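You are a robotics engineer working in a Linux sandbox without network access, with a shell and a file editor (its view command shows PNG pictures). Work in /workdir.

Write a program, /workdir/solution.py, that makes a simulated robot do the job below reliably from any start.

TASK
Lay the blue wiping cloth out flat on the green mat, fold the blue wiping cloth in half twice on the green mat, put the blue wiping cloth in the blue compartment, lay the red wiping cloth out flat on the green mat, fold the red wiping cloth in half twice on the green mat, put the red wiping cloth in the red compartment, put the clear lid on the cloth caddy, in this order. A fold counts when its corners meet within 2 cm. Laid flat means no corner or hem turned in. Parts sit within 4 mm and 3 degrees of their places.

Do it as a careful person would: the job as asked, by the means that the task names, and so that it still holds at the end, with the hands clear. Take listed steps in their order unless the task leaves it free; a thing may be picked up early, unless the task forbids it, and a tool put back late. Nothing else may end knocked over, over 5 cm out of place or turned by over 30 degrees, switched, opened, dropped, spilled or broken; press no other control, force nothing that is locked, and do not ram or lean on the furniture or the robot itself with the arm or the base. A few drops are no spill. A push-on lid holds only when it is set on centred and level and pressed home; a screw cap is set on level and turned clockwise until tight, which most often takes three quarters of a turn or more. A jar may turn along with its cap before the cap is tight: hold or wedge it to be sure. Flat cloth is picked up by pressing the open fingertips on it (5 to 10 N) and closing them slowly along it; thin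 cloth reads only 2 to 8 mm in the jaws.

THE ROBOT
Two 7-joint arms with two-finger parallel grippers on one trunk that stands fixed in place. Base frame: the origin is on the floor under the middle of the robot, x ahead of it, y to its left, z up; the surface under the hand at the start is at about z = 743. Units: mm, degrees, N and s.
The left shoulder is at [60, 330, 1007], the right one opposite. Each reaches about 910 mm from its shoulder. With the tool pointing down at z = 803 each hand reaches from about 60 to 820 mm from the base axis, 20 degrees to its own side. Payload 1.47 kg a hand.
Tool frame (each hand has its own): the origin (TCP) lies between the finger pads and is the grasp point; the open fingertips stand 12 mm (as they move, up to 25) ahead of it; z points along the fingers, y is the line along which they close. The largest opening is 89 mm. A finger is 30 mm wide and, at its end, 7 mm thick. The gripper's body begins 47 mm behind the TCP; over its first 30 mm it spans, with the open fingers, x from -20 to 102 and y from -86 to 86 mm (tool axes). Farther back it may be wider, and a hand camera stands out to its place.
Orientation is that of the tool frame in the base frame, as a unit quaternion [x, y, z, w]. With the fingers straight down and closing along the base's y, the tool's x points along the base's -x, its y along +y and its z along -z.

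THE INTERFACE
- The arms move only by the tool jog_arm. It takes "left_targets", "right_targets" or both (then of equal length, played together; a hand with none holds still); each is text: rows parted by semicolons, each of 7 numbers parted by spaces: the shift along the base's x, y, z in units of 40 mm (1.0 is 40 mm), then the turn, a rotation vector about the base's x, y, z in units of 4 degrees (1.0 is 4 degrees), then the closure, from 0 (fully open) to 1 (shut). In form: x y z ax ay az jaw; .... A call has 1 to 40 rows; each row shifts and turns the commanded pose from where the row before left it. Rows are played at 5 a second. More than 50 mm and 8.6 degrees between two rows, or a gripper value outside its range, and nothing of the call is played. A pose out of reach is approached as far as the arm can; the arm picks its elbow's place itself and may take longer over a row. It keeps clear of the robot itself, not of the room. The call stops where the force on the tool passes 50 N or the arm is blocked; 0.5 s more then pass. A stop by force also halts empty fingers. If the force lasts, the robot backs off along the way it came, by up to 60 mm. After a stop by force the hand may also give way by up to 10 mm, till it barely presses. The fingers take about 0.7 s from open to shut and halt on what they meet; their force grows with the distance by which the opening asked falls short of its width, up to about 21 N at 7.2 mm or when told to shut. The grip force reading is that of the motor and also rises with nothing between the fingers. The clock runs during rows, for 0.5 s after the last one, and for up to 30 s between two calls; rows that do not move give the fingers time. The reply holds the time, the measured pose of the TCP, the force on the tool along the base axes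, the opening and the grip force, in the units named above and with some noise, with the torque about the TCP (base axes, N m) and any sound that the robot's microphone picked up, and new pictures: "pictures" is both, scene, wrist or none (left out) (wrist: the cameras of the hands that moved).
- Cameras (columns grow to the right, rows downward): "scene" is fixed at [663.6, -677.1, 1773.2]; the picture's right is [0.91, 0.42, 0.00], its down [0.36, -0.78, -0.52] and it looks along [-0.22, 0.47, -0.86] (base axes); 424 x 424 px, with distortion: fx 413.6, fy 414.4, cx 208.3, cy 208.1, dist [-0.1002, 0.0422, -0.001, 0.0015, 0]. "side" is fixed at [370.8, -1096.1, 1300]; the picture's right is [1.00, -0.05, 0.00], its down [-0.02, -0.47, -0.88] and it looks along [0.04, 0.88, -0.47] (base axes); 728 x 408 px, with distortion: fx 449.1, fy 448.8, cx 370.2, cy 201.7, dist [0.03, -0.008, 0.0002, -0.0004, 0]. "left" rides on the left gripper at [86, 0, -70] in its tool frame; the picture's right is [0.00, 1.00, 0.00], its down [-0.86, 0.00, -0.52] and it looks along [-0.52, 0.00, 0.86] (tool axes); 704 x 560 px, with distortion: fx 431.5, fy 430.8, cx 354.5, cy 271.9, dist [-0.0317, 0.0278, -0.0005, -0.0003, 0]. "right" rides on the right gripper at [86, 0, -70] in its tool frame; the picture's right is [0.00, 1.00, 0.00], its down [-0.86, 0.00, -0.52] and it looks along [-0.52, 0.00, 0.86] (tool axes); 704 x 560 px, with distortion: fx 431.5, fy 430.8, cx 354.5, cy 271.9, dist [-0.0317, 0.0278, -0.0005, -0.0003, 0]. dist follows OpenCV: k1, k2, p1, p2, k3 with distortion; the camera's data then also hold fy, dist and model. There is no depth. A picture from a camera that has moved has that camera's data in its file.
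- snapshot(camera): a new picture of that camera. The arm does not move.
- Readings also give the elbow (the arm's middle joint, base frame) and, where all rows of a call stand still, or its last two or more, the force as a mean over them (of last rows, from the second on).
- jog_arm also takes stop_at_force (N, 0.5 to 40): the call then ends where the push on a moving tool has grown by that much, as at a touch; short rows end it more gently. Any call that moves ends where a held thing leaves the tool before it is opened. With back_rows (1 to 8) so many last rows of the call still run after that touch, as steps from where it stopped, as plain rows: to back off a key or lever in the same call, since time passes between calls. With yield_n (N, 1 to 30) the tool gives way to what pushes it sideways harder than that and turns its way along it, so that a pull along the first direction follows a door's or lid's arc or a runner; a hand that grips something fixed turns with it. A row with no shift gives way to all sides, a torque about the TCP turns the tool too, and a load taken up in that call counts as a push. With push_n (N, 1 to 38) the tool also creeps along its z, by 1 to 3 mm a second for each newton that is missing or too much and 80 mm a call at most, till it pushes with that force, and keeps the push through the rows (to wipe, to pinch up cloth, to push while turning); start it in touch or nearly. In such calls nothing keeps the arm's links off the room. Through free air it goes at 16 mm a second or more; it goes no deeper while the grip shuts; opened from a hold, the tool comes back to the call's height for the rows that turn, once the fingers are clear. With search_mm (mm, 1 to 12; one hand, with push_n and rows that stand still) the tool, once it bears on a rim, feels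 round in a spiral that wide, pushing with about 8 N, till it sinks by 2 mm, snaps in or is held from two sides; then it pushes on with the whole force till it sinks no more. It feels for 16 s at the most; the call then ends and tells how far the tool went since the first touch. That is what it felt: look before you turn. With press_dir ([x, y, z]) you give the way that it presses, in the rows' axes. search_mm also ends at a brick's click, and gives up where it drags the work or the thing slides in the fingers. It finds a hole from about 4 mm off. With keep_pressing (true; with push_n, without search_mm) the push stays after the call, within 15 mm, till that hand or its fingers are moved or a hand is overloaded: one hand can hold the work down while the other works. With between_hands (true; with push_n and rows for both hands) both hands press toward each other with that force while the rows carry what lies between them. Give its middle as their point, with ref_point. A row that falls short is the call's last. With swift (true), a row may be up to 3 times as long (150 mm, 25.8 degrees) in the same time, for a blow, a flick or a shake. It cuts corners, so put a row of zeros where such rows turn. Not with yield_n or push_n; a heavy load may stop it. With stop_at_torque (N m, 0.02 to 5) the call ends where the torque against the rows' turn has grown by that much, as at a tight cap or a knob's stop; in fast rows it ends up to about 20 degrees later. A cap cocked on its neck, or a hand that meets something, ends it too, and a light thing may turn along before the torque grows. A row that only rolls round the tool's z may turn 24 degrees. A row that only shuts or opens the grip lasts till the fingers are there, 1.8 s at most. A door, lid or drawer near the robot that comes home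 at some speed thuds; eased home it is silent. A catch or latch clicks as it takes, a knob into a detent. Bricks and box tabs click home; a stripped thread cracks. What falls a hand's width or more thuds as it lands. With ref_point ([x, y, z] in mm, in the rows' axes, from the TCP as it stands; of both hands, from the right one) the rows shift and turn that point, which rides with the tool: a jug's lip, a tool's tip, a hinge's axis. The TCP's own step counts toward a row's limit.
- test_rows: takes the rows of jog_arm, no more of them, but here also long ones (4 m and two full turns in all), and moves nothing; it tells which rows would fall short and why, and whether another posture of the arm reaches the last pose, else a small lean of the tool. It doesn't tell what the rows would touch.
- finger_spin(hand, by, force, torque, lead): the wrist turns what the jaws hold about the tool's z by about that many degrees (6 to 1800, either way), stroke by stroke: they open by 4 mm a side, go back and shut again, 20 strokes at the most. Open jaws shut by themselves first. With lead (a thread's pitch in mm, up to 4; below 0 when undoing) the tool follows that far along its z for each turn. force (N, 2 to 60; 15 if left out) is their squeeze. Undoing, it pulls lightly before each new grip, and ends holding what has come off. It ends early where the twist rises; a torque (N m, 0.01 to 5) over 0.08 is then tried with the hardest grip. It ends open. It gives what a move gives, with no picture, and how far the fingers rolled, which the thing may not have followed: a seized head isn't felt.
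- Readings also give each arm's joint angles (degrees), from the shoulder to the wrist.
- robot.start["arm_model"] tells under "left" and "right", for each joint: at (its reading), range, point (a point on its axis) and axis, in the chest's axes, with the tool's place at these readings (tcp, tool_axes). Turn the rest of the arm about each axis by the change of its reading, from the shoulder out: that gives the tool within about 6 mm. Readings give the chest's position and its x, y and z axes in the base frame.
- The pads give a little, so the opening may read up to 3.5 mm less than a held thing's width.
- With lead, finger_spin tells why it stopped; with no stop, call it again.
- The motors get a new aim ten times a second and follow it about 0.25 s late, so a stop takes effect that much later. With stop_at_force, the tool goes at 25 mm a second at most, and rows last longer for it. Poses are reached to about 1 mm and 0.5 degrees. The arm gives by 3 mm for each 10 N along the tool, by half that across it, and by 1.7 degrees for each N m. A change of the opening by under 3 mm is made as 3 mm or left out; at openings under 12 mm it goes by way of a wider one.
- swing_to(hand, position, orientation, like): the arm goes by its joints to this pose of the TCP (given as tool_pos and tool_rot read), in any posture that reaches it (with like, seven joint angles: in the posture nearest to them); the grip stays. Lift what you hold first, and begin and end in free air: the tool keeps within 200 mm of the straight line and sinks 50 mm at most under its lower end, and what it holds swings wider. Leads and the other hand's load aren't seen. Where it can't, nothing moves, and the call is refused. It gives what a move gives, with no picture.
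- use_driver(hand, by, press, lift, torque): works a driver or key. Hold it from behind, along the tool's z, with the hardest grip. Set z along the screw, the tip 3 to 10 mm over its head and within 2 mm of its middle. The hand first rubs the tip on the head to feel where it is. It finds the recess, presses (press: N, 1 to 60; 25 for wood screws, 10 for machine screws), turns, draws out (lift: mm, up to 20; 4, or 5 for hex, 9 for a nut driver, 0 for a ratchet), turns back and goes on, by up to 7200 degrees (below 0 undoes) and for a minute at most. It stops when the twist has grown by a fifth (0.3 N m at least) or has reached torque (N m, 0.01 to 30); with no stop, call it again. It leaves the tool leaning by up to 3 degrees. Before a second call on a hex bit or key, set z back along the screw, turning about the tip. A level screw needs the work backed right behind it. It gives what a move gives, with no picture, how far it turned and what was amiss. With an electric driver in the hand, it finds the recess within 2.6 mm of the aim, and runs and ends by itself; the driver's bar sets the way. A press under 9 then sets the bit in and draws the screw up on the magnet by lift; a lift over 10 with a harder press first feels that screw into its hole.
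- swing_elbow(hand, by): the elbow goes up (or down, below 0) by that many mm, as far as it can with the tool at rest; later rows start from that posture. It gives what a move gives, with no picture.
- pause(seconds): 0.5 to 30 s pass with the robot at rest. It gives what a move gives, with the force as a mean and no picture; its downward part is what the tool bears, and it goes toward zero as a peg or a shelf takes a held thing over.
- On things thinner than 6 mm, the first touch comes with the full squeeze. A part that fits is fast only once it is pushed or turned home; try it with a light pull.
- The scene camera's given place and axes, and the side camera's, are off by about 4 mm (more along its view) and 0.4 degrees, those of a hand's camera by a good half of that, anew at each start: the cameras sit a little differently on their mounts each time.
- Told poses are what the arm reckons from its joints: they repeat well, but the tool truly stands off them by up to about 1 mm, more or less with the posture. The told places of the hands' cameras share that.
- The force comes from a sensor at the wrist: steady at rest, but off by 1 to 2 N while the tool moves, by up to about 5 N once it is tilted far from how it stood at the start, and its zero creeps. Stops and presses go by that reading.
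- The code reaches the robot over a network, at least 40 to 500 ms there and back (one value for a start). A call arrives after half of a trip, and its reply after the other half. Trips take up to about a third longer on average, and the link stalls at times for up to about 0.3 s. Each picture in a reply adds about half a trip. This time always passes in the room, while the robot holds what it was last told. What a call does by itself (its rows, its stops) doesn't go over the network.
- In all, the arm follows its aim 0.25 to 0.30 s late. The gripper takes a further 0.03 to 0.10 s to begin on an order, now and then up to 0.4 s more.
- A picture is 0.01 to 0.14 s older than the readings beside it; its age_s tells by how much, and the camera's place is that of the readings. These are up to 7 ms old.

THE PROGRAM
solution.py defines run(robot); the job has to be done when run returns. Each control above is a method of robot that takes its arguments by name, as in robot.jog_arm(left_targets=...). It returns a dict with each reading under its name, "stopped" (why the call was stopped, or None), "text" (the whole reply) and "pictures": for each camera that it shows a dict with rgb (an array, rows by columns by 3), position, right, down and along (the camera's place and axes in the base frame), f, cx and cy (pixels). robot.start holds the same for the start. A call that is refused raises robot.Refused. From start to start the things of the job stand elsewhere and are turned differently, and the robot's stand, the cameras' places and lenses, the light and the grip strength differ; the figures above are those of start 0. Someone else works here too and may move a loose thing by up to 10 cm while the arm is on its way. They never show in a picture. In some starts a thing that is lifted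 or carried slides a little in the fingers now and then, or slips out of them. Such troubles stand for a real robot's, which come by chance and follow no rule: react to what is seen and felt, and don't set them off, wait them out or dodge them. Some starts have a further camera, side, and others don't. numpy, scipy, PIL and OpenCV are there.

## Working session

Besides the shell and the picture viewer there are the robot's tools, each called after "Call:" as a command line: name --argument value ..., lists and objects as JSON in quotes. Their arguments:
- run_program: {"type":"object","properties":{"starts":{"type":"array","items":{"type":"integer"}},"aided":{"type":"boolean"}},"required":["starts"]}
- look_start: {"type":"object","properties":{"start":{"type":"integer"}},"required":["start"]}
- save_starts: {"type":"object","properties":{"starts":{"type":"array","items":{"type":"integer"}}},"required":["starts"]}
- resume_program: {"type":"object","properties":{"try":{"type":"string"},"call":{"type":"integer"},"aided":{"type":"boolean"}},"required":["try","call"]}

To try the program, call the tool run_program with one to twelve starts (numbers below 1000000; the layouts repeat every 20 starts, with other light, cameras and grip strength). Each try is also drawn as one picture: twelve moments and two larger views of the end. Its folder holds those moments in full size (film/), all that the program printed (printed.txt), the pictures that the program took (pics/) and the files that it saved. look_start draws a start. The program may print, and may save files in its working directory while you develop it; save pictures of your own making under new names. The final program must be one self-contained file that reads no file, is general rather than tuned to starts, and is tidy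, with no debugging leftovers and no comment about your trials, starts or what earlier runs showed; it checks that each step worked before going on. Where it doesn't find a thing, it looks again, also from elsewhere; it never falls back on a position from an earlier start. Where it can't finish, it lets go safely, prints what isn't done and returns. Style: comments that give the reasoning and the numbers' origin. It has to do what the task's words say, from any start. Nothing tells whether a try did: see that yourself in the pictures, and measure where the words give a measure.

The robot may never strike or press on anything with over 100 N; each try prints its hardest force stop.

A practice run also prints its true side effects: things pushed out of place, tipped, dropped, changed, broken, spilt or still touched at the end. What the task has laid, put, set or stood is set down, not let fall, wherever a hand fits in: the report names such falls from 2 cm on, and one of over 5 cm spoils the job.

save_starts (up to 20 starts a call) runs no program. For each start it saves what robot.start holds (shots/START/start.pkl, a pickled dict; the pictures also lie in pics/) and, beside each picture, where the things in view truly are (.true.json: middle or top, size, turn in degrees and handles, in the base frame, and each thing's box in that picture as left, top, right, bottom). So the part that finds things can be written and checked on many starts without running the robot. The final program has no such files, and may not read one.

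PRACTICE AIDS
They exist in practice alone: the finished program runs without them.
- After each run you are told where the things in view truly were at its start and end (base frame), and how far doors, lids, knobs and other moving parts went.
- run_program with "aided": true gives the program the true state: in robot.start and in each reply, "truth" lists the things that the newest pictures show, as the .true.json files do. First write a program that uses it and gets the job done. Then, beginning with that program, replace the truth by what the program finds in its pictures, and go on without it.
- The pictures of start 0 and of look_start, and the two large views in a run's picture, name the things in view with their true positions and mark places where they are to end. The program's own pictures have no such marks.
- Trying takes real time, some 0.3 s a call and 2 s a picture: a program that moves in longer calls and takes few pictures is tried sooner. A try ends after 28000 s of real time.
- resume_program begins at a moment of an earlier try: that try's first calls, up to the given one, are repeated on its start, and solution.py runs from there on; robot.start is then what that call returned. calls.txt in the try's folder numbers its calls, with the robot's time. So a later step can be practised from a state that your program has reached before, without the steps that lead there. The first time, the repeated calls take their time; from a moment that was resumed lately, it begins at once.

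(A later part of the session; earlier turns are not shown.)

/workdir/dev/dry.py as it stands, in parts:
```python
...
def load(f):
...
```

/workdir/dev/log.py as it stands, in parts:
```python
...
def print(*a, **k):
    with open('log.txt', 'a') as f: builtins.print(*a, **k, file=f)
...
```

```bash
cd /workdir && cat src/b_vision.py
```

```text
# ---------------------------------------------------------------- vision

SIDE = 274.0        # a cloth's side, measured on one that lies flat
SEEN = SIDE + 7     # the same in an outline, which takes in some blur and shadow
CELL = SIDE / 4     # its white stripes part it into 4 by 4 squares


def project(shot, points):
    """Pixels of base-frame points; points that the lens model cannot place get -9."""
    d = np.asarray(points, float) - shot["position"]
    depth = d @ shot["along"]
    x, y = d @ shot["right"] / np.maximum(depth, 1), d @ shot["down"] / np.maximum(depth, 1)
    k1, k2, p1, p2, k3 = shot.get("dist", np.zeros(5))
    r = x * x + y * y
    gain = 1 + r * (k1 + r * (k2 + r * k3))
    u = shot["cx"] + shot["f"] * (x * gain + 2 * p1 * x * y + p2 * (r + 2 * x * x))
    v = shot["cy"] + shot.get("fy", shot["f"]) * (y * gain + p1 * (r + 2 * y * y) + 2 * p2 * x * y)
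    return np.where(((depth < 1) | (r > 1.6))[..., None], -9.0, np.stack([u, v], -1))


def rays(shot, pixels):
    """Base-frame directions of pixels."""
    lens = np.array([[shot["f"], 0, shot["cx"]], [0, shot.get("fy", shot["f"]), shot["cy"]], [0, 0, 1]])
    flat = cv2.undistortPoints(np.asarray(pixels, float).reshape(-1, 1, 2), lens,
                               np.asarray(shot.get("dist", np.zeros(5)), float))[:, 0]
    return shot["along"] + flat[:, :1] * shot["right"] + flat[:, 1:] * shot["down"]


def finger_mask(shot):
    """The part of a hand camera's picture that its own fingers cover."""
    mask = np.zeros(shot["rgb"].shape[:2], np.uint8)
    if "hand" in shot:
        tip, axes, opening = shot["hand"]
        end = 2 - tip_shortfall(opening)
        for side in (1, -1):
            # 30 mm wide, and thicker toward the knuckle than the 7 mm at the end.
            box = [[x, side * (opening / 2 + y), z] for x in (-17, 17)
                   for y, z in ((-2, end), (10, end), (-2, -62), (34, -62), (18, end - 25))]
            d = (tip + np.array(box) @ axes.T) - shot["position"]
            pixels = np.stack([d @ shot["right"], d @ shot["down"]], 1) / (d @ shot["along"])[:, None]
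            pixels = pixels * shot["f"] + [shot["cx"], shot["cy"]]
            cv2.fillConvexPoly(mask, cv2.convexHull(pixels.astype(np.int32)), 1)
    return mask


def colour_mask(rgb, colour):
    """Ratios of the channels, so that shade and exposure drop out."""
    r, g, b = (cv2.GaussianBlur(rgb.astype(np.float32), (0, 0), 0.7) + 2).transpose(2, 0, 1)
    if colour == "blue":
        return (b > 1.4 * r) & (b > 1.13 * g) & (b > 28)
    if colour == "red":
        # Green no higher than a little over blue keeps orange things out.
        return (r > 1.6 * g) & (r > 1.5 * b) & (g < 1.6 * b) & (r > 32)
    return (g > 1.25 * r) & (g > 1.08 * b) & (g > 20)


def disc(size):
    return cv2.getStructuringElement(cv2.MORPH_ELLIPSE, (size, size))


class TopView:
    """A picture laid onto a plane (level, or rising along y by `tilt`), a pixel a mm, indexed [x, y]."""

    def __init__(self, shot, centre, half=(330, 380), z=MAT_Z + 1.5, tilt=0.0):
        self.shot = shot
        self.origin = np.round(np.asarray(centre, float) - half)
        x, y = np.meshgrid(*(self.origin[i] + np.arange(2 * half[i]) for i in (0, 1)), indexing="ij")
        run, rise = np.multiply.outer(heading(tilt), y - centre[1])
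        pixels = project(shot, np.stack([x, centre[1] + run, z + rise], -1)).astype(np.float32)
        self.rgb = cv2.remap(shot["rgb"], pixels, None, cv2.INTER_LINEAR)
        free = 1 - finger_mask(shot)
        free[:1], free[-1:], free[:, :1], free[:, -1:] = 0, 0, 0, 0
        self.seen = cv2.remap(free, pixels, None, cv2.INTER_NEAREST)
        self.seen[:1], self.seen[-1:], self.seen[:, :1], self.seen[:, -1:] = 0, 0, 0, 0
        # Stripes and hems are near grey, the cloth between them is not.
        smooth = cv2.GaussianBlur(self.rgb.astype(np.float32), (0, 0), 0.8) + 2
        self.greyness = smooth.min(2) / smooth.max(2)

    def sample(self, layer, points):
        index = np.moveaxis(np.asarray(points, float) - self.origin, -1, 0)
        return map_coordinates(layer.astype(np.float32), index, order=1)

    def patches(self, mask, least=1500):
        """The connected parts of a mask with their holes filled, largest first."""
        mask = cv2.morphologyEx(mask.astype(np.uint8) & self.seen, cv2.MORPH_OPEN, disc(3))
        mask = cv2.morphologyEx(mask, cv2.MORPH_CLOSE, disc(11))  # bridges the 5 mm stripes
        found = cv2.findContours(mask, cv2.RETR_EXTERNAL, cv2.CHAIN_APPROX_NONE)[0]
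        found = sorted((c for c in found if cv2.contourArea(c) >= least), key=cv2.contourArea)
        return [Patch(self, c) for c in found[::-1]]

    def cloths(self, colour):
        body = colour_mask(self.rgb, colour)
        green = colour_mask(self.rgb, "green")
        # A pale hem shows only against the mat: it is what lies between the two colours.
        near = [cv2.dilate(m.astype(np.uint8), disc(13)) > 0 for m in (body, green)]
        table = cv2.morphologyEx((~body & ~green).astype(np.uint8), cv2.MORPH_OPEN, disc(13)) > 0
        return self.patches(body | (near[0] & near[1] & ~green & ~table))


class Patch:
    """An outline in a top view. It runs anticlockwise, so the inside is on its left."""

    def __init__(self, view, contour):
        self.view = view
        self.mask = np.zeros(view.seen.shape, np.uint8)
        cv2.drawContours(self.mask, [contour], -1, 1, -1)
        self.area = float(self.mask.sum())
        self.centre = np.argwhere(self.mask).mean(0) + view.origin
        points = contour[:, 0, ::-1].astype(float) + view.origin
        if np.sum(points[:, 0] * np.roll(points[:, 1], -1) - points[:, 1] * np.roll(points[:, 0], -1)) < 0:
            points = points[::-1]
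        # Smoothed over the pixel steps, with a point each millimetre.
        points = sum(np.roll(points, k, 0) for k in range(-2, 3)) / 5
        run = np.concatenate([[0], np.cumsum(np.linalg.norm(np.diff(points, axis=0), axis=1))])
        self.outline = np.stack([np.interp(np.arange(run[-1]), run, points[:, i]) for i in (0, 1)], 1)
        self.hidden = view.sample(cv2.erode(view.seen, disc(9)), self.outline) < 0.5
        self.whole = self.hidden.sum() < 12

    def box(self):
        """Smallest rectangle round it: centre, the axis nearest to x, size along and across that."""
        centre, size, angle = cv2.minAreaRect(self.outline.astype(np.float32))
        axis, size = np.array([np.cos(np.radians(angle)), np.sin(np.radians(angle))]), np.array(size)
        if abs(axis[0]) < abs(axis[1]):
            axis, size = across(axis), size[::-1]
        return np.array(centre), axis * np.sign(axis[0]), size

    def square(self):
        """Corners of a four-sided patch, where its sides meet: near left, far left, far right, near right."""
        centre, axis, size = self.box()
        local = (self.outline - centre) @ np.stack([axis, across(axis)], 1) / (size / 2)
        sides = []
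        for k, sign in ((0, -1), (1, 1), (0, 1), (1, -1)):
            points = self.outline[(sign * local[:, k] > 0.6) & (abs(local[:, 1 - k]) < 0.8)]
            sides.append(fit_line(points)[:2] if len(points) > 10 else
                         (centre + sign * size[k] / 2 * (axis, across(axis))[k], (across(axis), axis)[k]))
        return np.array([crossing(*sides[k], *sides[(k + 1) % 4]) for k in range(4)])

    def measures(self):
        """Sides (left, far, right, near), the most that a corner is cut off, the deepest dent."""
        ends = self.square()
        sides = np.roll(ends, -1, 0) - ends
        cut = max(np.linalg.norm(self.outline - end, axis=1).min() for end in ends)
        depth = np.min([abs((self.outline - end) @ across(unit(side))) for end, side in zip(ends, sides)], 0)
        return np.linalg.norm(sides, axis=1), float(cut), float(depth.max())

    def stretch(self, first, last):
        return self.outline[np.arange(first, last, 1 if last > first else -1) % len(self.outline)]

    def first_stripe(self, start, along, inward):
        """How far along an edge the first stripe crosses it, or None."""
        far, deep = np.arange(12.0, CELL + 22), np.arange(9.0, 34.0, 3.0)
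        points = start + far[:, None, None] * along + deep[:, None] * inward
        inside = self.view.sample(cv2.erode(self.mask, disc(7)), points) > 0.9
        grey = self.view.sample(self.view.greyness, points)
        if inside.sum() < 60:
            return None
        rise = np.where(inside, grey - np.percentile(grey[inside], 30), 0)
        hits = [far[np.argmax(line > 0.17)] + 2 for line in rise.T if (line > 0.17).any()]
        return float(np.median(hits)) if len(hits) > len(deep) / 2 else None

    def corners(self):
        """The outline's sharp outward bends."""
        ahead, behind = (np.roll(self.outline, k, 0) - self.outline for k in (-22, 22))
        angle = np.degrees(np.arctan2(ahead[:, 0] * behind[:, 1] - ahead[:, 1] * behind[:, 0],
                                      (ahead * behind).sum(1))) % 360
        least = np.min([np.roll(angle, k) for k in range(-20, 21)], 0)
        return [Corner(self, i) for i in np.flatnonzero((angle == least) & (angle < 135))
                if not self.hidden[i]]

    def hems(self):
        """Long straight runs of the outline from an own corner: (doubt, first end, last end)."""
        corners, found = self.corners(), []
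        for corner in corners:
            for sense in (1, -1) if corner.doubt < 5.5 else ():
                points = self.stretch(corner.index, corner.index + sense * int(SEEN + 25))
                hidden = self.hidden[(corner.index + sense * np.arange(len(points))) % len(self.hidden)]
                run = 0
                for k in range(60, len(points), 4):
                    bow = abs((points[:k] - points[0]) @ across(unit(points[k] - points[0]))).max()
                    bend = unit(points[k] - points[k - 12]) @ unit(points[k] - points[0])
                    if bow > 16 or bend < 0.8 or hidden[k]:
                        break
                    run = k
                end, doubt = points[run], 7.0
                for other in corners:
                    if length(other.place - points[run]) < 14:
                        end, doubt = other.place, min(other.doubt, 7.0)
                missing = SEEN - length(end - corner.place)
                if -14 < missing < 75:
                    found.append((corner.doubt + doubt + abs(missing) / 7, *(corner.place, end)[::sense]))
        return found

    def foothold(self, wish, ridge, opening, room=24):
        """The place nearest to `wish` where both open fingertips stand on the cloth."""
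        shifts = np.mgrid[-room:room + 1:2, -room:room + 1:2].reshape(2, -1).T
        shifts = shifts[np.argsort(np.linalg.norm(shifts, axis=1))]
        cover = []
        for side in (1, -1):
            sole = [u * ridge + side * (opening / 2 + v) * across(ridge)
                    for u in np.linspace(-14, 14, 8) for v in (1, 4, 7)]
            cover.append(self.view.sample(self.mask, wish + shifts[:, None] + np.array(sole)).mean(1))
        cover = np.minimum(*cover)
        return wish + shifts[np.argmax(cover >= min(0.85, cover.max()))]


def fit_line(points):
    """Middle, direction (first to last) and scatter of points."""
    middle = points.mean(0)
    way = np.linalg.svd(points - middle, full_matrices=False)[2][0]
    return middle, way * np.sign(way @ (points[-1] - points[0])), float(np.std((points - middle) @ across(way)))


def crossing(a, way_a, b, way_b):
    return a + way_a * np.linalg.lstsq(np.stack([way_a, -way_b], 1), b - a, rcond=None)[0][0]


class Corner:
    """A bend of a cloth's outline, and how much it looks like one of the cloth's own corners."""

    def __init__(self, patch, index):
        self.index = index
        self.place = patch.outline[index]
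        (a, self.ahead, rough_a), (b, self.behind, rough_b) = (
            fit_line(patch.stretch(index + 6 * s, index + 48 * s)) for s in (1, -1))
        self.angle = np.degrees(np.arccos(np.clip(self.ahead @ self.behind, -1, 1)))
        self.inward = unit(self.ahead + self.behind)
        self.blunt = 0.0
        if 40 < self.angle < 140:
            meet = crossing(a, self.ahead, b, self.behind)
            self.blunt = length(meet - self.place)
            if self.blunt < 8:
                self.place = meet
        # An own corner is square and straight, and its two stripes lie one cell in.
        self.stripes = (patch.first_stripe(self.place, self.ahead, across(self.ahead)),
                        patch.first_stripe(self.place, self.behind, -across(self.behind)))
        self.doubt = (abs(self.angle - 90) / 12 + (rough_a + rough_b) / 2 + max(0.0, self.blunt - 3) / 3
                      + sum(1.5 if s is None else min(abs(s - CELL) / 10, 3.0) for s in self.stripes))


LID = np.array([366.0, 184.0])  # the lid and the caddy's rim, measured in top views
RIM_Z = TABLE_Z + 50            # this and the lid's heights were measured by touch
SEAT_Z = RIM_Z - 7              # the lid stands on a 7 mm lip, which goes down inside the rim
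PLATE = 10.0                    # the lid's top over the foot of that lip
KNOB = 30.0                     # the middle of its knob's head over the same; it is as wide


def fit_rim(view, centre, turns, search):
    """Centre and turn of the lid-sized rectangle with the sharpest edges near a guess."""
    light = np.log(view.rgb.astype(np.float32).mean(2) + 8)
    seen, best = cv2.erode(view.seen, disc(9)), (-1.0, centre, 0.0)
    for turn in turns:
        axes, score, middle = (heading(turn), across(heading(turn))), 1.0, np.array(centre, float)
        for k, (out, along) in enumerate((axes, axes[::-1])):
            # Both edges are searched a little farther than `search`, as the size is known to 2 mm.
            deep = np.arange(-search - 3, search + 3.5, 0.5)
            run = np.linspace(-0.4, 0.4, 40) * LID[1 - k]
            edges = []
            for side in (1, -1):
                points = centre + (side * LID[k] / 2 + deep)[:, None, None] * out + run[:, None] * along
                step = view.sample(light, points + out) - view.sample(light, points - out)
                edges.append(abs(np.median(step * view.sample(seen, points), 1)))
            pairs = np.sqrt(np.outer(*edges)) * (abs(deep[:, None] - deep) <= 3)
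            i, j = np.unravel_index(pairs.argmax(), pairs.shape)
            score, middle = score * np.sqrt(pairs[i, j]), middle + (deep[i] + deep[j]) / 2 * out
        best = max(best, (score, middle, float(turn)), key=lambda b: b[0])
    return best[1], best[2], best[0]


def knobs_in(view):
    """Places that look like the lid's knob: 30 mm wide with a dark outline (its top may shine)."""
    light = np.log(view.rgb.astype(np.float32).max(2) + 40)
    radius = np.hypot(*np.mgrid[-30:31, -30:31])
    sector = np.degrees(np.arctan2(*np.mgrid[-30:31, -30:31])) % 360 // 45

    def mean(layer, k, low, high):
        part = ((sector == k) & (radius > low) & (radius < high)).astype(np.float32)
        return cv2.filter2D(layer, -1, part / part.sum())

    # The outline has to show all the way round, which rules out edges and corners of dark things.
    darkest = cv2.erode(light, disc(5))
    contrast = np.min([mean(light, k, 21, 27) - mean(darkest, k, 12, 15) for k in range(8)], 0)
    contrast *= cv2.erode(view.seen, disc(55))
    peaks = np.argwhere((contrast == cv2.dilate(contrast, disc(41))) & (contrast > 0.42))  # a knob has 0.6 or more
    ways, reach = np.stack([heading(a) for a in range(0, 360, 10)]), np.arange(11.0, 20.0, 0.25)
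    for peak in sorted(peaks, key=lambda p: -contrast[tuple(p)])[:3]:
        place = peak + view.origin
        for _ in range(2):
            rise = np.gradient(view.sample(light, place + reach[:, None, None] * ways), axis=0)
            place = place + 2 * (reach[rise.argmax(0)] @ ways) / len(ways)
        yield place, contrast[tuple(peak)]


def caddy_in(shot, near):
    """Centre and turn of the open caddy, or None."""
    view = TopView(shot, near, (330, 260), RIM_Z)
    floors = [view.patches(colour_mask(view.rgb, colour), 12000) for colour in ("blue", "red")]
    pairs = [(a.box()[0], b.box()[0]) for a in floors[0] for b in floors[1] if 130 < length(a.centre - b.centre) < 200]
    if not pairs:
        return None
    blue, red = pairs[0]
    turn = (np.degrees(np.arctan2(*(red - blue)[::-1])) + 90) % 180 - 90
    # The floors lie deeper than the rim, so they seem nearer to the camera's foot than they are.
    eye = shot["position"]
    centre = eye[:2] + ((blue + red) / 2 - eye[:2]) * (eye[2] - MAT_Z) / (eye[2] - RIM_Z)
    centre, turn, _ = fit_rim(view, centre, turn + np.arange(-5, 5.1, 0.25), 7)
    return np.array([*centre, turn])


def lid_in(shot, near):
    """Centre, turn and tilt of the lid: on the table, on the caddy, or leaning on it; or None."""
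    best = (0.02, None)  # in log light its edges step by 0.1 or more, the knob's outline by 0.6
    # Leaning on the caddy's long wall, it is tilted by 16 degrees at least and 33 at most.
    for foot, tilt in ((TABLE_Z, 0), (SEAT_Z + 3, 0), *((TABLE_Z + 92 * heading(t)[1], t) for t in (18, 24, 30))):
        upright, back = heading(tilt)
        for knob, contrast in knobs_in(TopView(shot, near, (250, 220), foot + KNOB * upright)):
            centre = knob + [0, (KNOB - PLATE) * back]
            view = TopView(shot, centre, (220, 220), foot + PLATE * upright, tilt)
            turn = fit_rim(view, centre, np.arange(-45, 45, 1.5), 5)[1]
            turn, sharpness = fit_rim(view, centre, turn + np.arange(-1.5, 1.6, 0.25), 5)[1:]
            best = max(best, (sharpness * contrast, np.array([*centre, turn, tilt])), key=lambda b: b[0])
    return best[1]
```

```bash
cd /workdir && cat dev/log.py dev/t4.py dev/show.py dev/tops.py dev/dry.py dev/mock.py dev/mk.sh
```

```text
# ---- dev logging (not part of the final program)
import pickle, time, traceback, builtins
def print(*a, **k):
    with open('log.txt', 'a') as f: builtins.print(*a, **k, file=f)
LOG = dict(n=0, t0=time.time(), colour='blue')
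def _thing(arms, name):
    return next((t for t in (arms.reading.get('truth') or []) if t['name'] == name), None)
def _cloth(arms):
    return _thing(arms, LOG['colour'] + ' wiping cloth')
def say(arms, *a):
    t = _cloth(arms)
    print('%3.0fs' % arms.reading['time_s'], *a, *([] if t is None or 'own_corners' not in t else [' '.join('%d,%d,%d' % (k[0], k[1], k[2] - 743) for k in t['own_corners']), t.get('lies_open')]))
_picture = Arms.picture
def picture(self, camera):
    shot = _picture(self, camera); LOG['n'] += 1
    pickle.dump((shot, _cloth(self), {h: self.tip(h) for h in HANDS}, LOG['colour'], self.reading.get('truth')), open('k_%02d.pkl' % LOG['n'], 'wb'))
    say(self, 'pic', LOG['n'], camera)
    return shot
Arms.picture = picture
_pinch = Handling.pinch
def pinch(self, holds, *a, **k):
    LOG['pinch'] = holds
    pickle.dump(holds, open('p_%02d.pkl' % LOG['n'], 'wb'))
    try: _pinch(self, holds, *a, **k)
    finally: print('     pinch', *['%s %s y%.0f w%.1f' % (h[0], np.round(v[0]).astype(int).tolist(), v[1], self.arms.width(h)) for h, v in holds.items()], 'F', LOG.get('F'))
Handling.pinch = pinch
_touch = Handling.touch
def touch(self, holds, *a, **k):
    r = _touch(self, holds, *a, **k); LOG['F'] = [(float(self.arms.force(h)[2]), round(float(self.arms.tip(h)[2]) - 743, 1)) for h in holds]; return r
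Handling.touch = touch

def fail():
    print(''.join(traceback.format_exc().splitlines(True)[-4:]), end='')

_init = Arms.__init__
def init(self, robot):
    class R:
        def __getattr__(_, name):
            f = getattr(robot, name)
            if name not in ('jog_arm', 'swing_elbow'): return f
            def g(**k):
                t = time.time(); r = f(**k)
                open('times.txt', 'a').write('%s %.1f sim %.1f real %.1f %s\n' % (name, r['time_s'], r['time_s'] - self.reading['time_s'], time.time() - t, r['stopped'] or ''))
                return r
            return g
    _init(self, R())
Arms.__init__ = init
print('clock', time.strftime('%H:%M:%S'))

def shape(tag, cloth):
    q = cloth.square()
    print('     %s box %s area %.3f short %s' % (tag, cloth.box()[2].round(), cloth.area / SIDE ** 2, [int(np.linalg.norm(cloth.outline - k, axis=1).min()) for k in q]))

import os, random, itertools
def own(arms):
    t = _cloth(arms)
    return None if t is None or 'own_corners' not in t else np.array(t['own_corners'], float)
def pairs(arms):
    "lower minus upper, for the best pairing"
    k = own(arms)
    if k is None: return []
    best = min((((0, 1), (2, 3)), ((0, 3), (1, 2))), key=lambda q: sum(length(k[a] - k[b]) for a, b in q))
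    best = sorted(best, key=lambda ab: -k[list(ab), 1].mean())
    return [(k[a] - k[b]) * (1 if k[a][2] < k[b][2] else -1) for a, b in best]
def spread(arms):
    k = own(arms)
    return 999 if k is None else max(length(a - b) for a, b in itertools.combinations(k, 2))
def meas(c):
    s, cut, dent = c.measures()
    return 'sides %s cut %.0f dent %.0f area %.3f at %s %+.0f' % (s.round().astype(int).tolist(), cut, dent, c.area / SEEN ** 2, c.centre.round().astype(int).tolist(), np.degrees(np.arcsin(c.box()[1][1])))
def traced(cls, name, after=None):
    f = getattr(cls, name)
    def g(self, *a, **k):
        if after is None: say(self.arms, '>>', name)
        r = f(self, *a, **k)
        if after: after(self, name, r)
        return r
    setattr(cls, name, g)
for n in ('unfurl', 'smooth', 'fold_first', 'fold_second', 'stow', 'recover'): traced(Job, n)
traced(Job, 'find_cloth', lambda s, n, r: print('     seen', meas(r)))
traced(Job, 'lay_by_hem', lambda s, n, r: say(s.arms, '<< lay_by_hem'))
traced(Job, 'hem_holds', lambda s, n, r: print('     hem way', r[1]))
def _tips(s): return ' '.join('%s(%d,%d,%d)w%.1f' % (h[0], *(s.arms.tip(h) - [0, 0, 743]), s.arms.width(h)) for h in HANDS if s.arms.pose[h][6] == 0)
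_lay = Handling.lay
def lay(self, *a, **k):
    say(self.arms, '   hang', _tips(self)); _lay(self, *a, **k); say(self.arms, '   laid', _tips(self))
Handling.lay = lay
_move = Arms.move
class Late(BaseException): pass
def move(self, ways, *a, **k):
    if time.time() - LOG['t0'] > LOG.get('cap', 1e9): raise Late
    try: return _move(self, ways, *a, **k)
    except FellShort:
        print('SHORT', {h: (ints(np.atleast_2d(w)[-1]), ints(self.pose[h]), ints(self.reading[h + '_joint angles'])) for h, w in ways.items()}, [ints(self.reading[h + '_elbow']) for h in HANDS]); raise
Arms.move = move
def vary(**choices):
    V.update({k: random.choice(v) for k, v in choices.items()})
    return ' '.join('%s=%g' % (k, V[k]) for k in choices)
def ints(v): return np.round(v).astype(int).tolist()

def run(robot):
    job = Job(robot); arms = job.arms; random.seed(os.urandom(8)); print(os.getcwd())
    LOG['cap'] = 2200
    job.find_mat()
    try:
      for c in ('blue', 'red'):
        LOG['colour'] = c
        while True:
            try:
                vary(wipe=[3, 5])
                cloth = job.lay_flat(c); say(arms, 'FLAT')
                v = vary(lean=[15, 25], shallow=[4, 6], taut=[3], step=[24], back=[0], bias=[0, 2])
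                job.fold_first(cloth); cloth = job.find_cloth(c)
                p = pairs(arms); print('R1', v, [ints(q) for q in p], meas(cloth))
                if max(map(length, p)) > 22: continue
                v = vary(lean=[0, 20], shallow=[4, 6], w=[60, 75], press=[10], taut=[0, 4], bias=[0])
                job.fold_second(cloth); place = job.find_compartment(c); cloth = job.find_cloth(c)
                print('R2', v, '%.0f' % spread(arms), ints(own(arms) - own(arms).mean(0)), meas(cloth))
                if spread(arms) > 50: continue
                v = vary(w=[40, 60], press=[8, 14], out=[2, 10])
                job.stow(cloth, place); job.look('right', place, 330.0)
                print('R3', v, '%.0f' % spread(arms), ints(own(arms) - own(arms).mean(0)), ints(place), _cloth(arms))
                break
            except Trouble:
                fail()
                try: job.recover()
                except Exception: fail(); raise Late
            except Exception:
                fail(); raise Late
    except Late: print('LATE')
    LOG['cap'] = time.time() - LOG['t0'] + 420
    try:
        job.recover(); job.close_caddy(); print('LID DONE')
    except (Exception, Late): fail()
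    print('real %.0f' % (time.time() - LOG['t0']))
import sys, pickle, glob, os
exec(''.join(open(f).read() for f in sorted(glob.glob('/workdir/src/*.py'))))
ims = []; sz = int(sys.argv[2]); R = int(os.environ.get('R', 230))
for f in sys.argv[3:]:
    shot, t, tips, col, _ = pickle.load(open(f, 'rb'))
    if shot['along'][2] > -0.8:
        im = cv2.resize(shot['rgb'][:, 72:632, ::-1], (sz, sz), interpolation=cv2.INTER_AREA)
    else:
        c = shot['position'][:2] + shot['along'][:2] * (743 - shot['position'][2]) / shot['along'][2]
        v = TopView(shot, c); Ps = v.cloths(col)
        P = min(Ps, key=lambda p: length(p.centre - c)) if Ps else None
        if P is not None: c = (P.outline.min(0) + P.outline.max(0)) / 2
        v = TopView(shot, c, (R, R)); Ps = v.cloths(col)
        im = v.rgb[:, :, ::-1].copy(); im[v.seen == 0] //= 3
        px = lambda p: (int(round(p[1] - v.origin[1])), int(round(p[0] - v.origin[0])))
        if t and 'own_corners' in t:
            for k in t['own_corners']: cv2.circle(im, px(k), 7, (0, 255, 255), 1)
        if Ps and not os.environ.get('PLAIN'):
            P = min(Ps, key=lambda p: length(p.centre - c))
            for k in P.corners(): cv2.putText(im, '%.1f' % k.doubt, px(k.place - 22 * k.inward + [4, -12]), 0, 0.6, (0, 0, 0), 2)
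        g = f.replace('k_', 'p_')
        if os.path.exists(g):
            for h, (xy, yaw) in pickle.load(open(g, 'rb')).items():
                r = np.array([np.cos(np.radians(yaw)), np.sin(np.radians(yaw))])
                for s in (1, -1): cv2.line(im, px(xy + s * 21 * across(r) - 15 * r), px(xy + s * 21 * across(r) + 15 * r), (255, 0, 255), 3)
        im = cv2.resize(im, (sz, sz), interpolation=cv2.INTER_AREA)
    cv2.putText(im, f.split('/')[-2].replace('_start', ' s') + ' ' + f[-6:-4] + (' %.2f' % t['lies_open'] if t and 'lies_open' in t else ''), (4, 14), 0, 0.45, (0, 255, 255), 1)
    ims.append(im)
cols = int(sys.argv[1])
while len(ims) % cols: ims.append(np.zeros_like(ims[0]))
cv2.imwrite('/workdir/t.png', np.vstack([np.hstack(ims[i:i + cols]) for i in range(0, len(ims), cols)]))
import sys, pickle, glob
for d in sys.argv[1:]:
    fs = sorted(glob.glob('/workdir/runs/%s/k_*.pkl' % d))
    for f in fs[1:]:
        if pickle.load(open(f, 'rb'))[0]['along'][2] < -0.8: print(f)
import sys, glob, pickle, traceback, os
sys.path.insert(0, '/workdir/dev'); from mock import Mock
exec(''.join(open(f).read() for f in sorted(glob.glob('/workdir/src/*.py'))))
def load(f):
    shot, t, tips, col, T = pickle.load(open(f, 'rb'))
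    rob = Mock(); job = Job(rob); rob.shot = shot
    s = f.split('_start')[1].split('/')[0]
    import json
    job.mat = np.array(next(x for x in json.load(open('/workdir/shots/%d/pics/000_scene.true.json' % (int(s) % 20)))['things'] if x['name'] == 'green mat')['top'][:2])
    job.mat_size = np.array([380., 350]); job.middle = job.mat + [-12.0, np.clip(-0.1 * job.mat[1], -8, 8)]
    job.look('right', job.mat)
    return job, job.cloth_in(TopView(shot, job.mat), col), t
if __name__ == '__main__':
  for f in sys.argv[2:]:
    job, cloth, t = load(f)
    try:
        t0 = job.arms.reading['time_s']
        exec(sys.argv[1]); print(f[-24:], 'ok %.0fs' % (job.arms.reading['time_s'] - t0))
    except Exception: print(f[-24:], ''.join(traceback.format_exc().splitlines(True)[-4:]))
"""Offline stand-in: integrates rows, has a floor, hands out stored pictures."""
import pickle, glob, numpy as np
from scipy.spatial.transform import Rotation as Ro
class Mock:
    class Refused(Exception): pass
    def __init__(s, start=0):
        s.start = pickle.load(open('/workdir/shots/%d/start.pkl' % start, 'rb')); s.r = {k: v for k, v in s.start.items() if k != 'pictures'}
        s.p = {h: np.array(s.r[h + '_tool_pos']) for h in ('left', 'right')}; s.R = {h: Ro.from_quat(s.r[h + '_tool_rot']) for h in s.p}
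        s.yaw = dict.fromkeys(s.p, 0.0); s.shot = None; s.floor = 745.0
    def jog_arm(s, **k):
        n = 0
        for h in s.p:
            if h + '_targets' not in k: continue
            rows = np.array([[float(v) for v in r.split()] for r in k[h + '_targets'].split(';')]); n = len(rows)
            assert n <= 40 and np.isfinite(rows).all()
            for r in rows:
                assert np.linalg.norm(r[:3]) * 40 <= 50 and 0 <= r[6] <= 1 and (np.linalg.norm(r[3:6]) * 4 <= 8.6 or not r[:5].any()), r
                s.p[h] = s.p[h] + r[:3] * 40; s.R[h] = Ro.from_rotvec(r[3:6] * 4, degrees=True) * s.R[h]; s.yaw[h] += r[5] * 4
            w = max(89 * (1 - rows[-1][6]), 2.0); A = s.R[h].as_matrix()
            tip = s.p[h][2] + A[2, 2] * (np.sqrt(55 ** 2 - (w / 2 - 9) ** 2) - 30) - 15 * abs(A[2, 0])
            f = max(0, s.floor - tip) / 0.33
            s.r.update({h + '_tool_pos': list(s.p[h] + [0, 0, f * 0.33]), h + '_tool_rot': list(s.R[h].as_quat()), h + '_grip_width': w, h + '_contact_force': [0, 0, f],
                        h + '_joint angles': [0] * 6 + [(1 if h == 'left' else -1) * s.yaw[h] - 135]})
        s.r['time_s'] += 0.2 * n + 0.7
        return dict(s.r, stopped=None)
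    def swing_elbow(s, **k): return dict(s.r, stopped=None)
    pause = swing_elbow
    def snapshot(s, camera): return dict(s.r, pictures={camera: s.shot})
#!/bin/bash
cd /workdir; cat src/*.py "$@" > solution.py; python3 -m py_compile solution.py
```

```bash
cd /workdir/runs && ls | tail -30; cat 026_start0/log.txt | cut -c1-200
```

```text
023_start13
023_start14
023_start16
023_start3
023_start4
023_start5
023_start7
024_start12
024_start16
024_start3
024_start4
024_start7
025_start12
025_start24
025_start27
025_start4
025_start7
025_start9
026_start0
026_start1
026_start10
026_start11
026_start12
026_start13
026_start14
026_start16
026_start3
026_start4
026_start5
026_start7
clock 04:09:07
/workdir/runs/026_start0
  4s pic 1 right 318,390,-2 330,300,-2 330,194,1 427,345,-1 0.29
  7s pic 2 left 318,390,-2 330,300,-2 330,194,1 427,345,-1 0.29
     seen sides [130, 193, 116, 197] cut 52 dent 62 area 0.265 at [375, 275] +21
     hem way None
  7s >> unfurl 318,390,-2 330,300,-2 330,194,1 427,345,-1 0.29
     pinch l [409, 317] y104 w2.8 F [(6.7, -0.8)]
 17s pic 3 right 428,123,158 379,66,60 481,90,168 448,105,361 0.16
 20s    hang l(352,-116,350)w2.8 356,-76,132 316,-119,33 405,-122,145 359,-95,337 0.16
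 26s    laid l(352,390,8)w2.8 355,313,-2 255,109,5 435,242,-2 357,416,-2 0.41
 29s pic 4 right 355,313,-2 255,109,5 435,242,-2 357,416,-2 0.41
     pinch r [275, 147] y-290 w0.0 F [(5.5, 3.3)]
    ~~~~~~~~~~~~~~~~^^^^^^^
  File "solution.py", line 704, in check_holds
    raise Trouble("the %s hand holds no cloth" % h)
<run_path>.Trouble: the right hand holds no cloth
 38s >> recover 355,313,-2 260,103,3 437,237,-2 357,416,-2 0.42
 54s pic 5 right 411,12,1 192,86,-1 356,-64,1 460,55,2 0.35
 56s pic 6 right 411,12,1 192,86,-1 356,-64,1 460,55,2 0.35
     seen sides [290, 128, 120, 191] cut 21 dent 17 area 0.348 at [344, 18] -8
     hem way None
 56s >> unfurl 411,12,1 192,86,-1 356,-64,1 460,55,2 0.35
     pinch l [366, -44] y149 w3.7 F [(4.9, 2.5)]
 69s pic 7 right 447,106,305 401,115,195 431,88,351 440,74,219 0.12
 72s    hang l(352,-116,217)w3.7 353,-93,148 297,-97,42 341,-112,194 340,-127,62 0.12
 77s    laid l(353,231,9)w3.7 369,218,7 329,126,22 333,252,16 384,119,1 0.24
 79s pic 8 right 369,218,6 330,126,22 333,251,15 384,120,1 0.24
 82s pic 9 right 363,218,10 324,126,21 319,251,14 397,118,1 0.25
 85s pic 10 left 363,218,10 324,126,21 319,251,14 397,118,1 0.25
     seen sides [148, 156, 121, 154] cut 22 dent 35 area 0.237 at [358, 216] +1
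     hem way None
 85s >> unfurl 363,218,10 324,126,21 319,251,14 397,118,1 0.25
     pinch l [304, 254] y102 w3.2 F [(10.2, 0.8)]
 96s pic 11 right 399,117,82 440,83,204 454,89,363 426,82,167 0.11
 98s    hang l(353,-117,286)w3.2 326,-67,1 369,-114,117 366,-111,275 361,-128,75 0.11
104s    laid l(354,312,9)w3.2 322,77,1 332,200,28 368,320,7 373,146,9 0.31
106s pic 12 right 322,77,1 332,199,27 368,320,7 373,146,9 0.31
     pinch r [334, 122] y-258 w3.9 F [(6.9, 2.9)]
span 241
121s    hang l(185,160,236)w3.2 r(184,-80,235)w3.9 166,-117,235 133,40,166 195,161,232 240,25,98 0.24
125s    laid l(534,160,7)w3.2 r(532,-80,4)w3.9 519,-122,5 422,71,39 546,160,4 476,14,1 0.33
131s pic 13 right 511,-116,5 393,80,4 563,154,14 478,17,1 0.42
     seen sides [216, 183, 171, 239] cut 44 dent 40 area 0.438 at [517, 64] +29
     hem way None
131s >> unfurl 511,-116,5 393,80,4 563,154,14 478,17,1 0.42
     pinch l [425, 75] y43 w2.8 F [(3.3, 1.4)]
144s pic 14 right 445,42,148 437,61,362 415,50,199 386,148,54 0.16
146s    hang l(353,-115,310)w2.8 346,-146,81 348,-139,297 324,-133,128 337,-5,1 0.17
152s    laid l(353,342,8)w2.8 375,156,12 342,326,13 337,202,18 304,80,1 0.38
156s pic 15 right 375,156,12 342,326,13 337,202,18 304,80,1 0.38
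     pinch r [317, 110] y-235 w2.8 F [(5.5, 2.2)]
span 331
170s    hang l(184,205,195)w2.8 r(184,-125,194)w2.8 226,32,42 174,177,196 170,32,32 180,-141,180 0.2
174s    laid l(539,205,3)w2.8 r(539,-125,3)w3.2 425,42,4 532,175,11 389,36,20 528,-129,1 0.5
179s pic 16 left 422,34,3 530,195,29 384,20,19 529,-129,1 0.52
     pinch l [401, 25] y127 w2.8 F [(2.8, 2.0)]
span 227
190s    hang l(708,153,235)w2.8 r(708,-74,235)w2.8 700,-86,-1 684,174,9 697,168,229 700,-78,221 0.12
195s    laid l(362,153,2)w2.8 r(363,-73,3)w2.8 583,-88,1 572,175,24 350,170,1 352,-74,1 0.81
200s pic 17 right 588,-87,1 573,175,24 325,167,7 345,-73,1 0.85
     seen sides [255, 276, 235, 278] cut 5 dent 9 area 0.870 at [467, 45] +2
     hem way 1
     pinch l [563, 165] y91 w2.1 r [570, -70] y-269 w2.8 F [(4.4, 1.4), (4.7, 2.3)]
211s    hang l(184,158,241)w2.1 r(183,-77,241)w2.8 184,-94,242 185,160,266 161,167,-3 176,-91,-3 0.12
216s    laid l(511,157,2)w2.1 r(511,-77,2)w2.8 512,-94,2 512,159,27 285,172,13 286,-92,14 0.87
218s << lay_by_hem 524,-96,1 533,173,2 275,169,12 284,-94,13 0.93
222s pic 18 right 524,-96,1 533,173,2 275,169,12 284,-94,13 0.93
     seen sides [275, 274, 256, 280] cut 7 dent 5 area 0.933 at [406, 41] +1
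222s >> smooth 524,-96,1 533,173,2 275,169,12 284,-94,13 0.93
248s pic 19 right 551,-98,1 545,173,1 282,167,13 289,-96,14 0.95
     seen sides [275, 272, 274, 276] cut 9 dent 8 area 0.961 at [415, 37] +1
248s FLAT 551,-98,1 545,173,1 282,167,13 289,-96,14 0.95
248s >> fold_first 551,-98,1 545,173,1 282,167,13 289,-96,14 0.95
     pinch l [413, 152] y91 w2.3 r [416, -78] y-269 w2.8 F [(6.8, 0.5), (5.0, 1.1)]
261s    hang l(240,156,124)w2.3 r(241,-76,126)w2.8 232,-106,8 248,168,1 225,164,6 223,-98,20 0.1
266s    laid l(487,156,4)w2.3 r(489,-76,9)w3.2 377,-107,5 369,167,5 371,164,14 388,-101,15 0.46
273s pic 20 right 372,-105,5 369,167,5 371,164,14 383,-99,15 0.5
     seen sides [143, 282, 140, 279] cut 7 dent 8 area 0.507 at [441, 35] +1
R1 lean=15 shallow=6 taut=3 step=24 back=0 bias=0 [[-2, 3, -9], [-11, -6, -10]] sides [143, 282, 140, 279] cut 7 dent 8 area 0.507 at [441, 35] +1
273s >> fold_second 372,-105,5 369,167,5 371,164,14 383,-99,15 0.5
     pinch l [483, 36] y182 w3.7 r [399, 34] y2 w4.4 F [(5.8, 2.6), (8.1, 3.7)]
289s    hang l(482,227,121)w3.7 r(399,226,123)w4.4 364,207,13 377,218,10 375,239,15 372,193,26 0.09
294s    laid l(482,-14,10)w3.7 r(401,-15,14)w4.4 348,60,1 362,77,5 360,77,13 352,43,1 0.23
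302s pic 21 right 348,37,1 359,53,6 359,52,14 351,20,1 0.26
305s pic 22 right 348,37,1 359,53,6 359,52,14 351,20,1 0.26
     seen sides [149, 139, 146, 141] cut 12 dent 9 area 0.262 at [431, -6] +7
R2 lean=0 shallow=6 w=60 press=10 taut=0 bias=0 35 [[-6, -4, -4], [5, 12, 0], [5, 12, 8], [-3, -20, -4]] sides [149, 139, 146, 141] cut 12 dent 9 area 0.262 at [431, -6] +7
305s >> stow 348,37,1 359,53,6 359,52,14 351,20,1 0.26
     pinch r [436, -58] y-173 w3.9 F [(7.8, 2.1)]
323s pic 23 right 259,-220,2 277,-200,5 275,-202,15 264,-236,2 0.25
R3 w=40 press=14 out=2 38 [[-10, -6, -4], [8, 14, -1], [6, 12, 9], [-5, -22, -4]] [347, -260] {'name': 'blue wiping cloth', 'centre': [338.0, -267.0, 752.0], 'corners': [[284.0, -331.0, 772.0], [410.0
327s pic 24 left 542,401,13 606,356,0 594,309,-2 680,435,-2 0.25
329s pic 25 left 542,401,13 606,356,0 594,309,-2 680,435,-2 0.25
     seen sides [153, 172, 151, 81] cut 16 dent 37 area 0.216 at [630, 359] -25
     hem way None
329s >> unfurl 542,401,13 606,356,0 594,309,-2 680,435,-2 0.25
     pinch l [640, 298] y43 w2.3 F [(8.1, 1.4)]
340s pic 26 right 495,150,114 471,112,195 426,38,384 389,118,204 0.14
343s    hang l(353,-115,243)w2.3 397,-42,1 374,-98,64 337,-162,254 292,-87,76 0.14
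348s    laid l(353,265,7)w2.3 440,79,8 373,139,7 346,214,20 298,173,1 0.35
350s pic 27 right 440,79,8 373,139,7 346,214,20 298,173,1 0.35
     pinch r [422, 115] y-271 w2.8 F [(2.6, 2.4)]
span 237
366s    hang l(184,157,235)w2.3 r(184,-78,235)w2.8 187,-112,247 149,93,133 158,111,232 218,91,92 0.16
370s    laid l(532,157,4)w2.3 r(531,-78,3)w2.8 534,-111,15 429,93,3 517,128,23 438,91,3 0.28
376s pic 28 right 517,-85,8 439,87,2 485,168,13 442,87,1 0.34
     seen sides [148, 213, 388, 495] cut 267 dent 67 area 0.352 at [543, 85] -6
     hem way None
376s >> unfurl 517,-85,8 439,87,2 485,168,13 442,87,1 0.34
     pinch l [475, 85] y48 w3.7 F [(5.5, 2.4)]
390s pic 29 right 473,-7,170 431,62,363 361,124,179 432,64,362 0.13
393s    hang l(352,-115,238)w3.2 380,-210,35 342,-138,228 276,-65,42 343,-136,227 0.14
397s    laid l(352,257,7)w3.2 377,55,10 338,235,6 260,139,1 339,239,4 0.31
400s pic 30 right 378,55,10 338,236,6 260,139,1 339,240,4 0.31
404s pic 31 right 380,53,9 333,247,4 267,146,1 341,247,4 0.31
407s pic 32 left 380,53,9 333,247,4 267,146,1 341,247,4 0.31
     seen sides [135, 151, 166, 189] cut 14 dent 26 area 0.296 at [360, 190] -37
     hem way None
407s >> unfurl 380,53,9 333,247,4 267,146,1 341,247,4 0.31
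     pinch l [295, 159] y75 w2.3 F [(6.4, 1.5)]
419s pic 33 right 486,113,49 414,160,162 442,63,365 475,45,162 0.11
422s    hang l(352,-116,316)w2.3 396,-77,1 307,-50,105 351,-138,308 372,-153,103 0.1
427s    laid l(353,349,8)w2.3 406,82,17 306,234,-2 350,330,1 372,176,35 0.3
SHORT {'right': ([302, 71, 998, -150, 31, 0, 89], [304, 39, 996, -149, 31, 0, 89], [-96, 29, 161, 144, -39, 43, 58])} [[66, 67, 1146], [67, -428, 1288]]
434s pic 34 right 406,82,17 306,234,-2 350,331,1 371,177,35 0.31
     pinch r [386, 123] y-259 w3.9 F [(5.3, 3.1)]
span 289
447s    hang l(185,184,196)w2.3 r(185,-105,195)w3.9 200,-142,206 200,29,73 184,165,188 195,-1,215 0.18
451s    laid l(541,184,5)w2.3 r(540,-104,3)w3.9 554,-142,18 461,33,2 540,163,0 562,2,32 0.26
456s pic 35 left 554,-143,17 463,32,2 528,162,15 563,-8,29 0.28
     pinch l [497, 36] y230 w0.0 F [(3.0, 2.6)]
    ~~~~~~~~~~~~~~~~^^^^^^^
  File "solution.py", line 704, in check_holds
    raise Trouble("the %s hand holds no cloth" % h)
<run_path>.Trouble: the left hand holds no cloth
464s >> recover 554,-143,17 455,37,3 527,164,14 538,-2,38 0.28
LATE
468s >> recover 554,-143,17 455,37,3 527,164,14 538,-2,38 0.28
476s pic 36 right 417,-15,9 446,185,2 582,233,11 482,101,38 0.28
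484s pic 37 right 417,-15,9 446,185,2 582,233,11 482,101,38 0.28
lid [ 522.5 -512.7    2.5    0. ] {'name': 'clear lid', 'centre': [522.0, -513.0, 758.0], 'size': [184.0, 366.0, 37.0], 'yaw': -87.0, 'tilt': 0, 'foot_top_z': [740.0, 777.0]}
488s pic 38 right 417,-15,9 446,185,2 582,233,11 482,101,38 0.28
494s pic 39 right 417,-15,9 446,185,2 582,233,11 482,101,38 0.28
grip 749.7670378642083 29.7
touch [ 0.1 -0.1  4.4]
tops [np.float64(799.042242383792), np.float64(793.7414581636223)]
tops [np.float64(792.5418502741974), np.float64(792.9416052077845)]
LID DONE
real 2367
```

```bash
cd /workdir/runs && grep -h "^R3" 026_start0/log.txt; ls 026_start0 | head -80; cat 026_start0/printed.txt | head -50; grep -h "^R1" 026_*/log.txt | cut -c1-170;  grep -h "^R2" 026_*/log.txt | cut -c1-200
```

```text
R3 w=40 press=14 out=2 38 [[-10, -6, -4], [8, 14, -1], [6, 12, 9], [-5, -22, -4]] [347, -260] {'name': 'blue wiping cloth', 'centre': [338.0, -267.0, 752.0], 'corners': [[284.0, -331.0, 772.0], [410.0, -321.0, 764.0], [406.0, -190.0, 757.0], [277.0, -200.0, 748.0]], 'top_z': 784.0, 'own_corners': [[259.0, -220.0, 745.0], [277.0, -200.0, 748.0], [275.0, -202.0, 758.0], [264.0, -236.0, 745.0]], 'lies_open': 0.25}
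calls.txt
film
film.png
k_01.pkl
k_02.pkl
k_03.pkl
k_04.pkl
k_05.pkl
k_06.pkl
k_07.pkl
k_08.pkl
k_09.pkl
k_10.pkl
k_11.pkl
k_12.pkl
k_13.pkl
k_14.pkl
k_15.pkl
k_16.pkl
k_17.pkl
k_18.pkl
k_19.pkl
k_20.pkl
k_21.pkl
k_22.pkl
k_23.pkl
k_24.pkl
k_25.pkl
k_26.pkl
k_27.pkl
k_28.pkl
k_29.pkl
k_30.pkl
k_31.pkl
k_32.pkl
k_33.pkl
k_34.pkl
k_35.pkl
k_36.pkl
k_37.pkl
k_38.pkl
k_39.pkl
log.txt
p_02.pkl
p_04.pkl
p_06.pkl
p_10.pkl
p_12.pkl
p_13.pkl
p_15.pkl
p_16.pkl
p_17.pkl
p_19.pkl
p_20.pkl
p_22.pkl
p_25.pkl
p_27.pkl
p_28.pkl
p_32.pkl
p_34.pkl
p_35.pkl
pics
printed.txt
solution.py
times.txt
R1 lean=15 shallow=6 taut=3 step=24 back=0 bias=0 [[-2, 3, -9], [-11, -6, -10]] sides [143, 282, 140, 279] cut 7 dent 8 area 0.507 at [441, 35] +1
R1 lean=25 shallow=4 taut=3 step=24 back=0 bias=2 [[17, -11, 0], [38, -12, 0]] sides [149, 287, 158, 284] cut 9 dent 6 area 0.555 at [440, 42] +0
R1 lean=15 shallow=6 taut=3 step=24 back=0 bias=2 [[20, -5, 0], [23, -3, 0]] sides [149, 281, 142, 285] cut 6 dent 4 area 0.525 at [441, 36] +1
R1 lean=15 shallow=4 taut=3 step=24 back=0 bias=0 [[10, -5, -4], [-16, 7, -1]] sides [138, 274, 140, 283] cut 7 dent 6 area 0.492 at [435, 40] -1
R1 lean=25 shallow=6 taut=3 step=24 back=0 bias=2 [[9, -5, -2], [-18, 5, -2]] sides [142, 279, 135, 274] cut 2 dent 6 area 0.490 at [434, 41] +4
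R1 lean=15 shallow=4 taut=3 step=24 back=0 bias=0 [[15, 4, -5], [3, 3, -2]] sides [141, 283, 141, 281] cut 5 dent 4 area 0.507 at [429, 134] -0
R1 lean=15 shallow=4 taut=3 step=24 back=0 bias=2 [[6, -1, -2], [14, -10, 0]] sides [139, 279, 143, 284] cut 12 dent 9 area 0.505 at [432, 36] +1
R1 lean=25 shallow=6 taut=3 step=24 back=0 bias=0 [[22, 1, -1], [-7, 2, 0]] sides [149, 278, 140, 280] cut 5 dent 3 area 0.515 at [443, 1] -5
R1 lean=15 shallow=4 taut=3 step=24 back=0 bias=0 [[-22, 8, -1], [-24, 4, 0]] sides [151, 279, 143, 285] cut 6 dent 6 area 0.530 at [455, -4] -2
R1 lean=25 shallow=6 taut=3 step=24 back=0 bias=0 [[28, -2, 0], [-21, 0, 0]] sides [148, 277, 144, 281] cut 5 dent 3 area 0.521 at [442, -2] -2
R1 lean=25 shallow=4 taut=3 step=24 back=0 bias=0 [[10, -10, -1], [-32, 12, -2]] sides [133, 285, 157, 284] cut 8 dent 6 area 0.523 at [451, 84] -3
R1 lean=25 shallow=4 taut=3 step=24 back=0 bias=2 [[66, -8, 0], [5, 9, 0]] sides [145, 277, 129, 275] cut 8 dent 7 area 0.480 at [455, 87] -0
R1 lean=25 shallow=4 taut=3 step=24 back=0 bias=2 [[20, 0, 0], [15, -2, 0]] sides [139, 281, 135, 278] cut 4 dent 4 area 0.490 at [451, 85] -1
R1 lean=15 shallow=6 taut=3 step=24 back=0 bias=2 [[17, -19, 0], [-32, 9, -8]] sides [144, 280, 143, 292] cut 7 dent 9 area 0.525 at [435, -48] +2
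R1 lean=15 shallow=4 taut=3 step=24 back=0 bias=0 [[23, 2, 0], [10, 5, -1]] sides [145, 281, 139, 283] cut 7 dent 7 area 0.509 at [426, -47] +0
R1 lean=15 shallow=6 taut=3 step=24 back=0 bias=2 [[8, -72, -1], [2, -12, 0]] sides [124, 273, 142, 289] cut 8 dent 6 area 0.474 at [432, 42] -1
R2 lean=0 shallow=6 w=60 press=10 taut=0 bias=0 35 [[-6, -4, -4], [5, 12, 0], [5, 12, 8], [-3, -20, -4]] sides [149, 139, 146, 141] cut 12 dent 9 area 0.262 at [431, -6] +7
R2 lean=20 shallow=6 w=75 press=10 taut=4 bias=0 62 [[-22, 2, 2], [-12, -24, -1], [10, -3, -1], [25, 26, -1]] sides [142, 159, 152, 158] cut 11 dent 13 area 0.297 at [443, 9] -1
R2 lean=20 shallow=6 w=60 press=10 taut=0 bias=0 40 [[23, -2, 0], [-6, -18, 0], [-15, 12, 0], [-1, 6, 0]] sides [141, 139, 154, 132] cut 13 dent 10 area 0.256 at [443, 12] -10
R2 lean=0 shallow=4 w=75 press=10 taut=4 bias=0 42 [[0, 0, -1], [-7, -20, -1], [-8, 5, 3], [15, 16, 0]] sides [147, 143, 141, 154] cut 10 dent 9 area 0.272 at [432, 100] +2
R2 lean=20 shallow=4 w=60 press=10 taut=0 bias=0 32 [[-8, 7, 0], [-10, -14, 0], [12, -7, 0], [6, 13, 0]] sides [147, 149, 144, 143] cut 6 dent 4 area 0.269 at [434, 28] +0
R2 lean=0 shallow=4 w=75 press=10 taut=4 bias=0 48 [[-14, 18, 0], [-9, -26, 1], [16, -10, 0], [8, 19, 0]] sides [148, 143, 132, 146] cut 8 dent 6 area 0.257 at [449, 49] +0
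```

```bash
cd /workdir && python3 -c "
import json
d=json.load(open('shots/0/pics/000_scene.true.json'))
for k,v in d.items():
    if k!='things': print(k,v)
for t in d['things']: print(t)
"
```

```text
time_s 0.0
{'name': 'blue wiping cloth', 'centre': [359.0, 297.0, 758.0], 'corners': [[330.0, 194.0, 744.0], [455.0, 228.0, 745.0], [356.0, 387.0, 746.0], [318.0, 390.0, 741.0]], 'top_z': 799.0, 'own_corners': [[318.0, 390.0, 741.0], [330.0, 300.0, 741.0], [330.0, 194.0, 744.0], [427.0, 345.0, 742.0]], 'lies_open': 0.29, 'box': [232, 84, 276, 135]}
{'name': 'green mat', 'top': [439.0, 45.0, 743.0], 'size': [350.0, 380.0], 'yaw': -90.0}
{'name': 'blue compartment', 'top': [343.0, -260.0, 744.0], 'size': [176.0, 176.0], 'yaw': -90.0}
{'name': 'red wiping cloth', 'centre': [624.0, 358.0, 760.0], 'corners': [[641.0, 262.0, 743.0], [708.0, 406.0, 759.0], [680.0, 435.0, 741.0], [543.0, 354.0, 753.0]], 'top_z': 797.0, 'own_corners': [[542.0, 401.0, 756.0], [606.0, 356.0, 743.0], [594.0, 309.0, 741.0], [680.0, 435.0, 741.0]], 'lies_open': 0.25, 'box': [309, 99, 362, 144]}
{'name': 'red compartment', 'top': [524.0, -260.0, 744.0], 'size': [176.0, 176.0], 'yaw': -90.0}
{'name': 'clear lid', 'centre': [522.0, -513.0, 758.0], 'size': [184.0, 366.0, 37.0], 'yaw': -87.0, 'tilt': 0, 'foot_top_z': [740.0, 777.0], 'box': [104, 292, 273, 423]}
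{'name': 'cloth caddy', 'centre': [434.0, -260.0, 765.0], 'size': [184.0, 366.0, 50.0], 'yaw': -90.0, 'tilt': 0, 'foot_top_z': [740.0, 790.0], 'box': [124, 195, 277, 311]}
```

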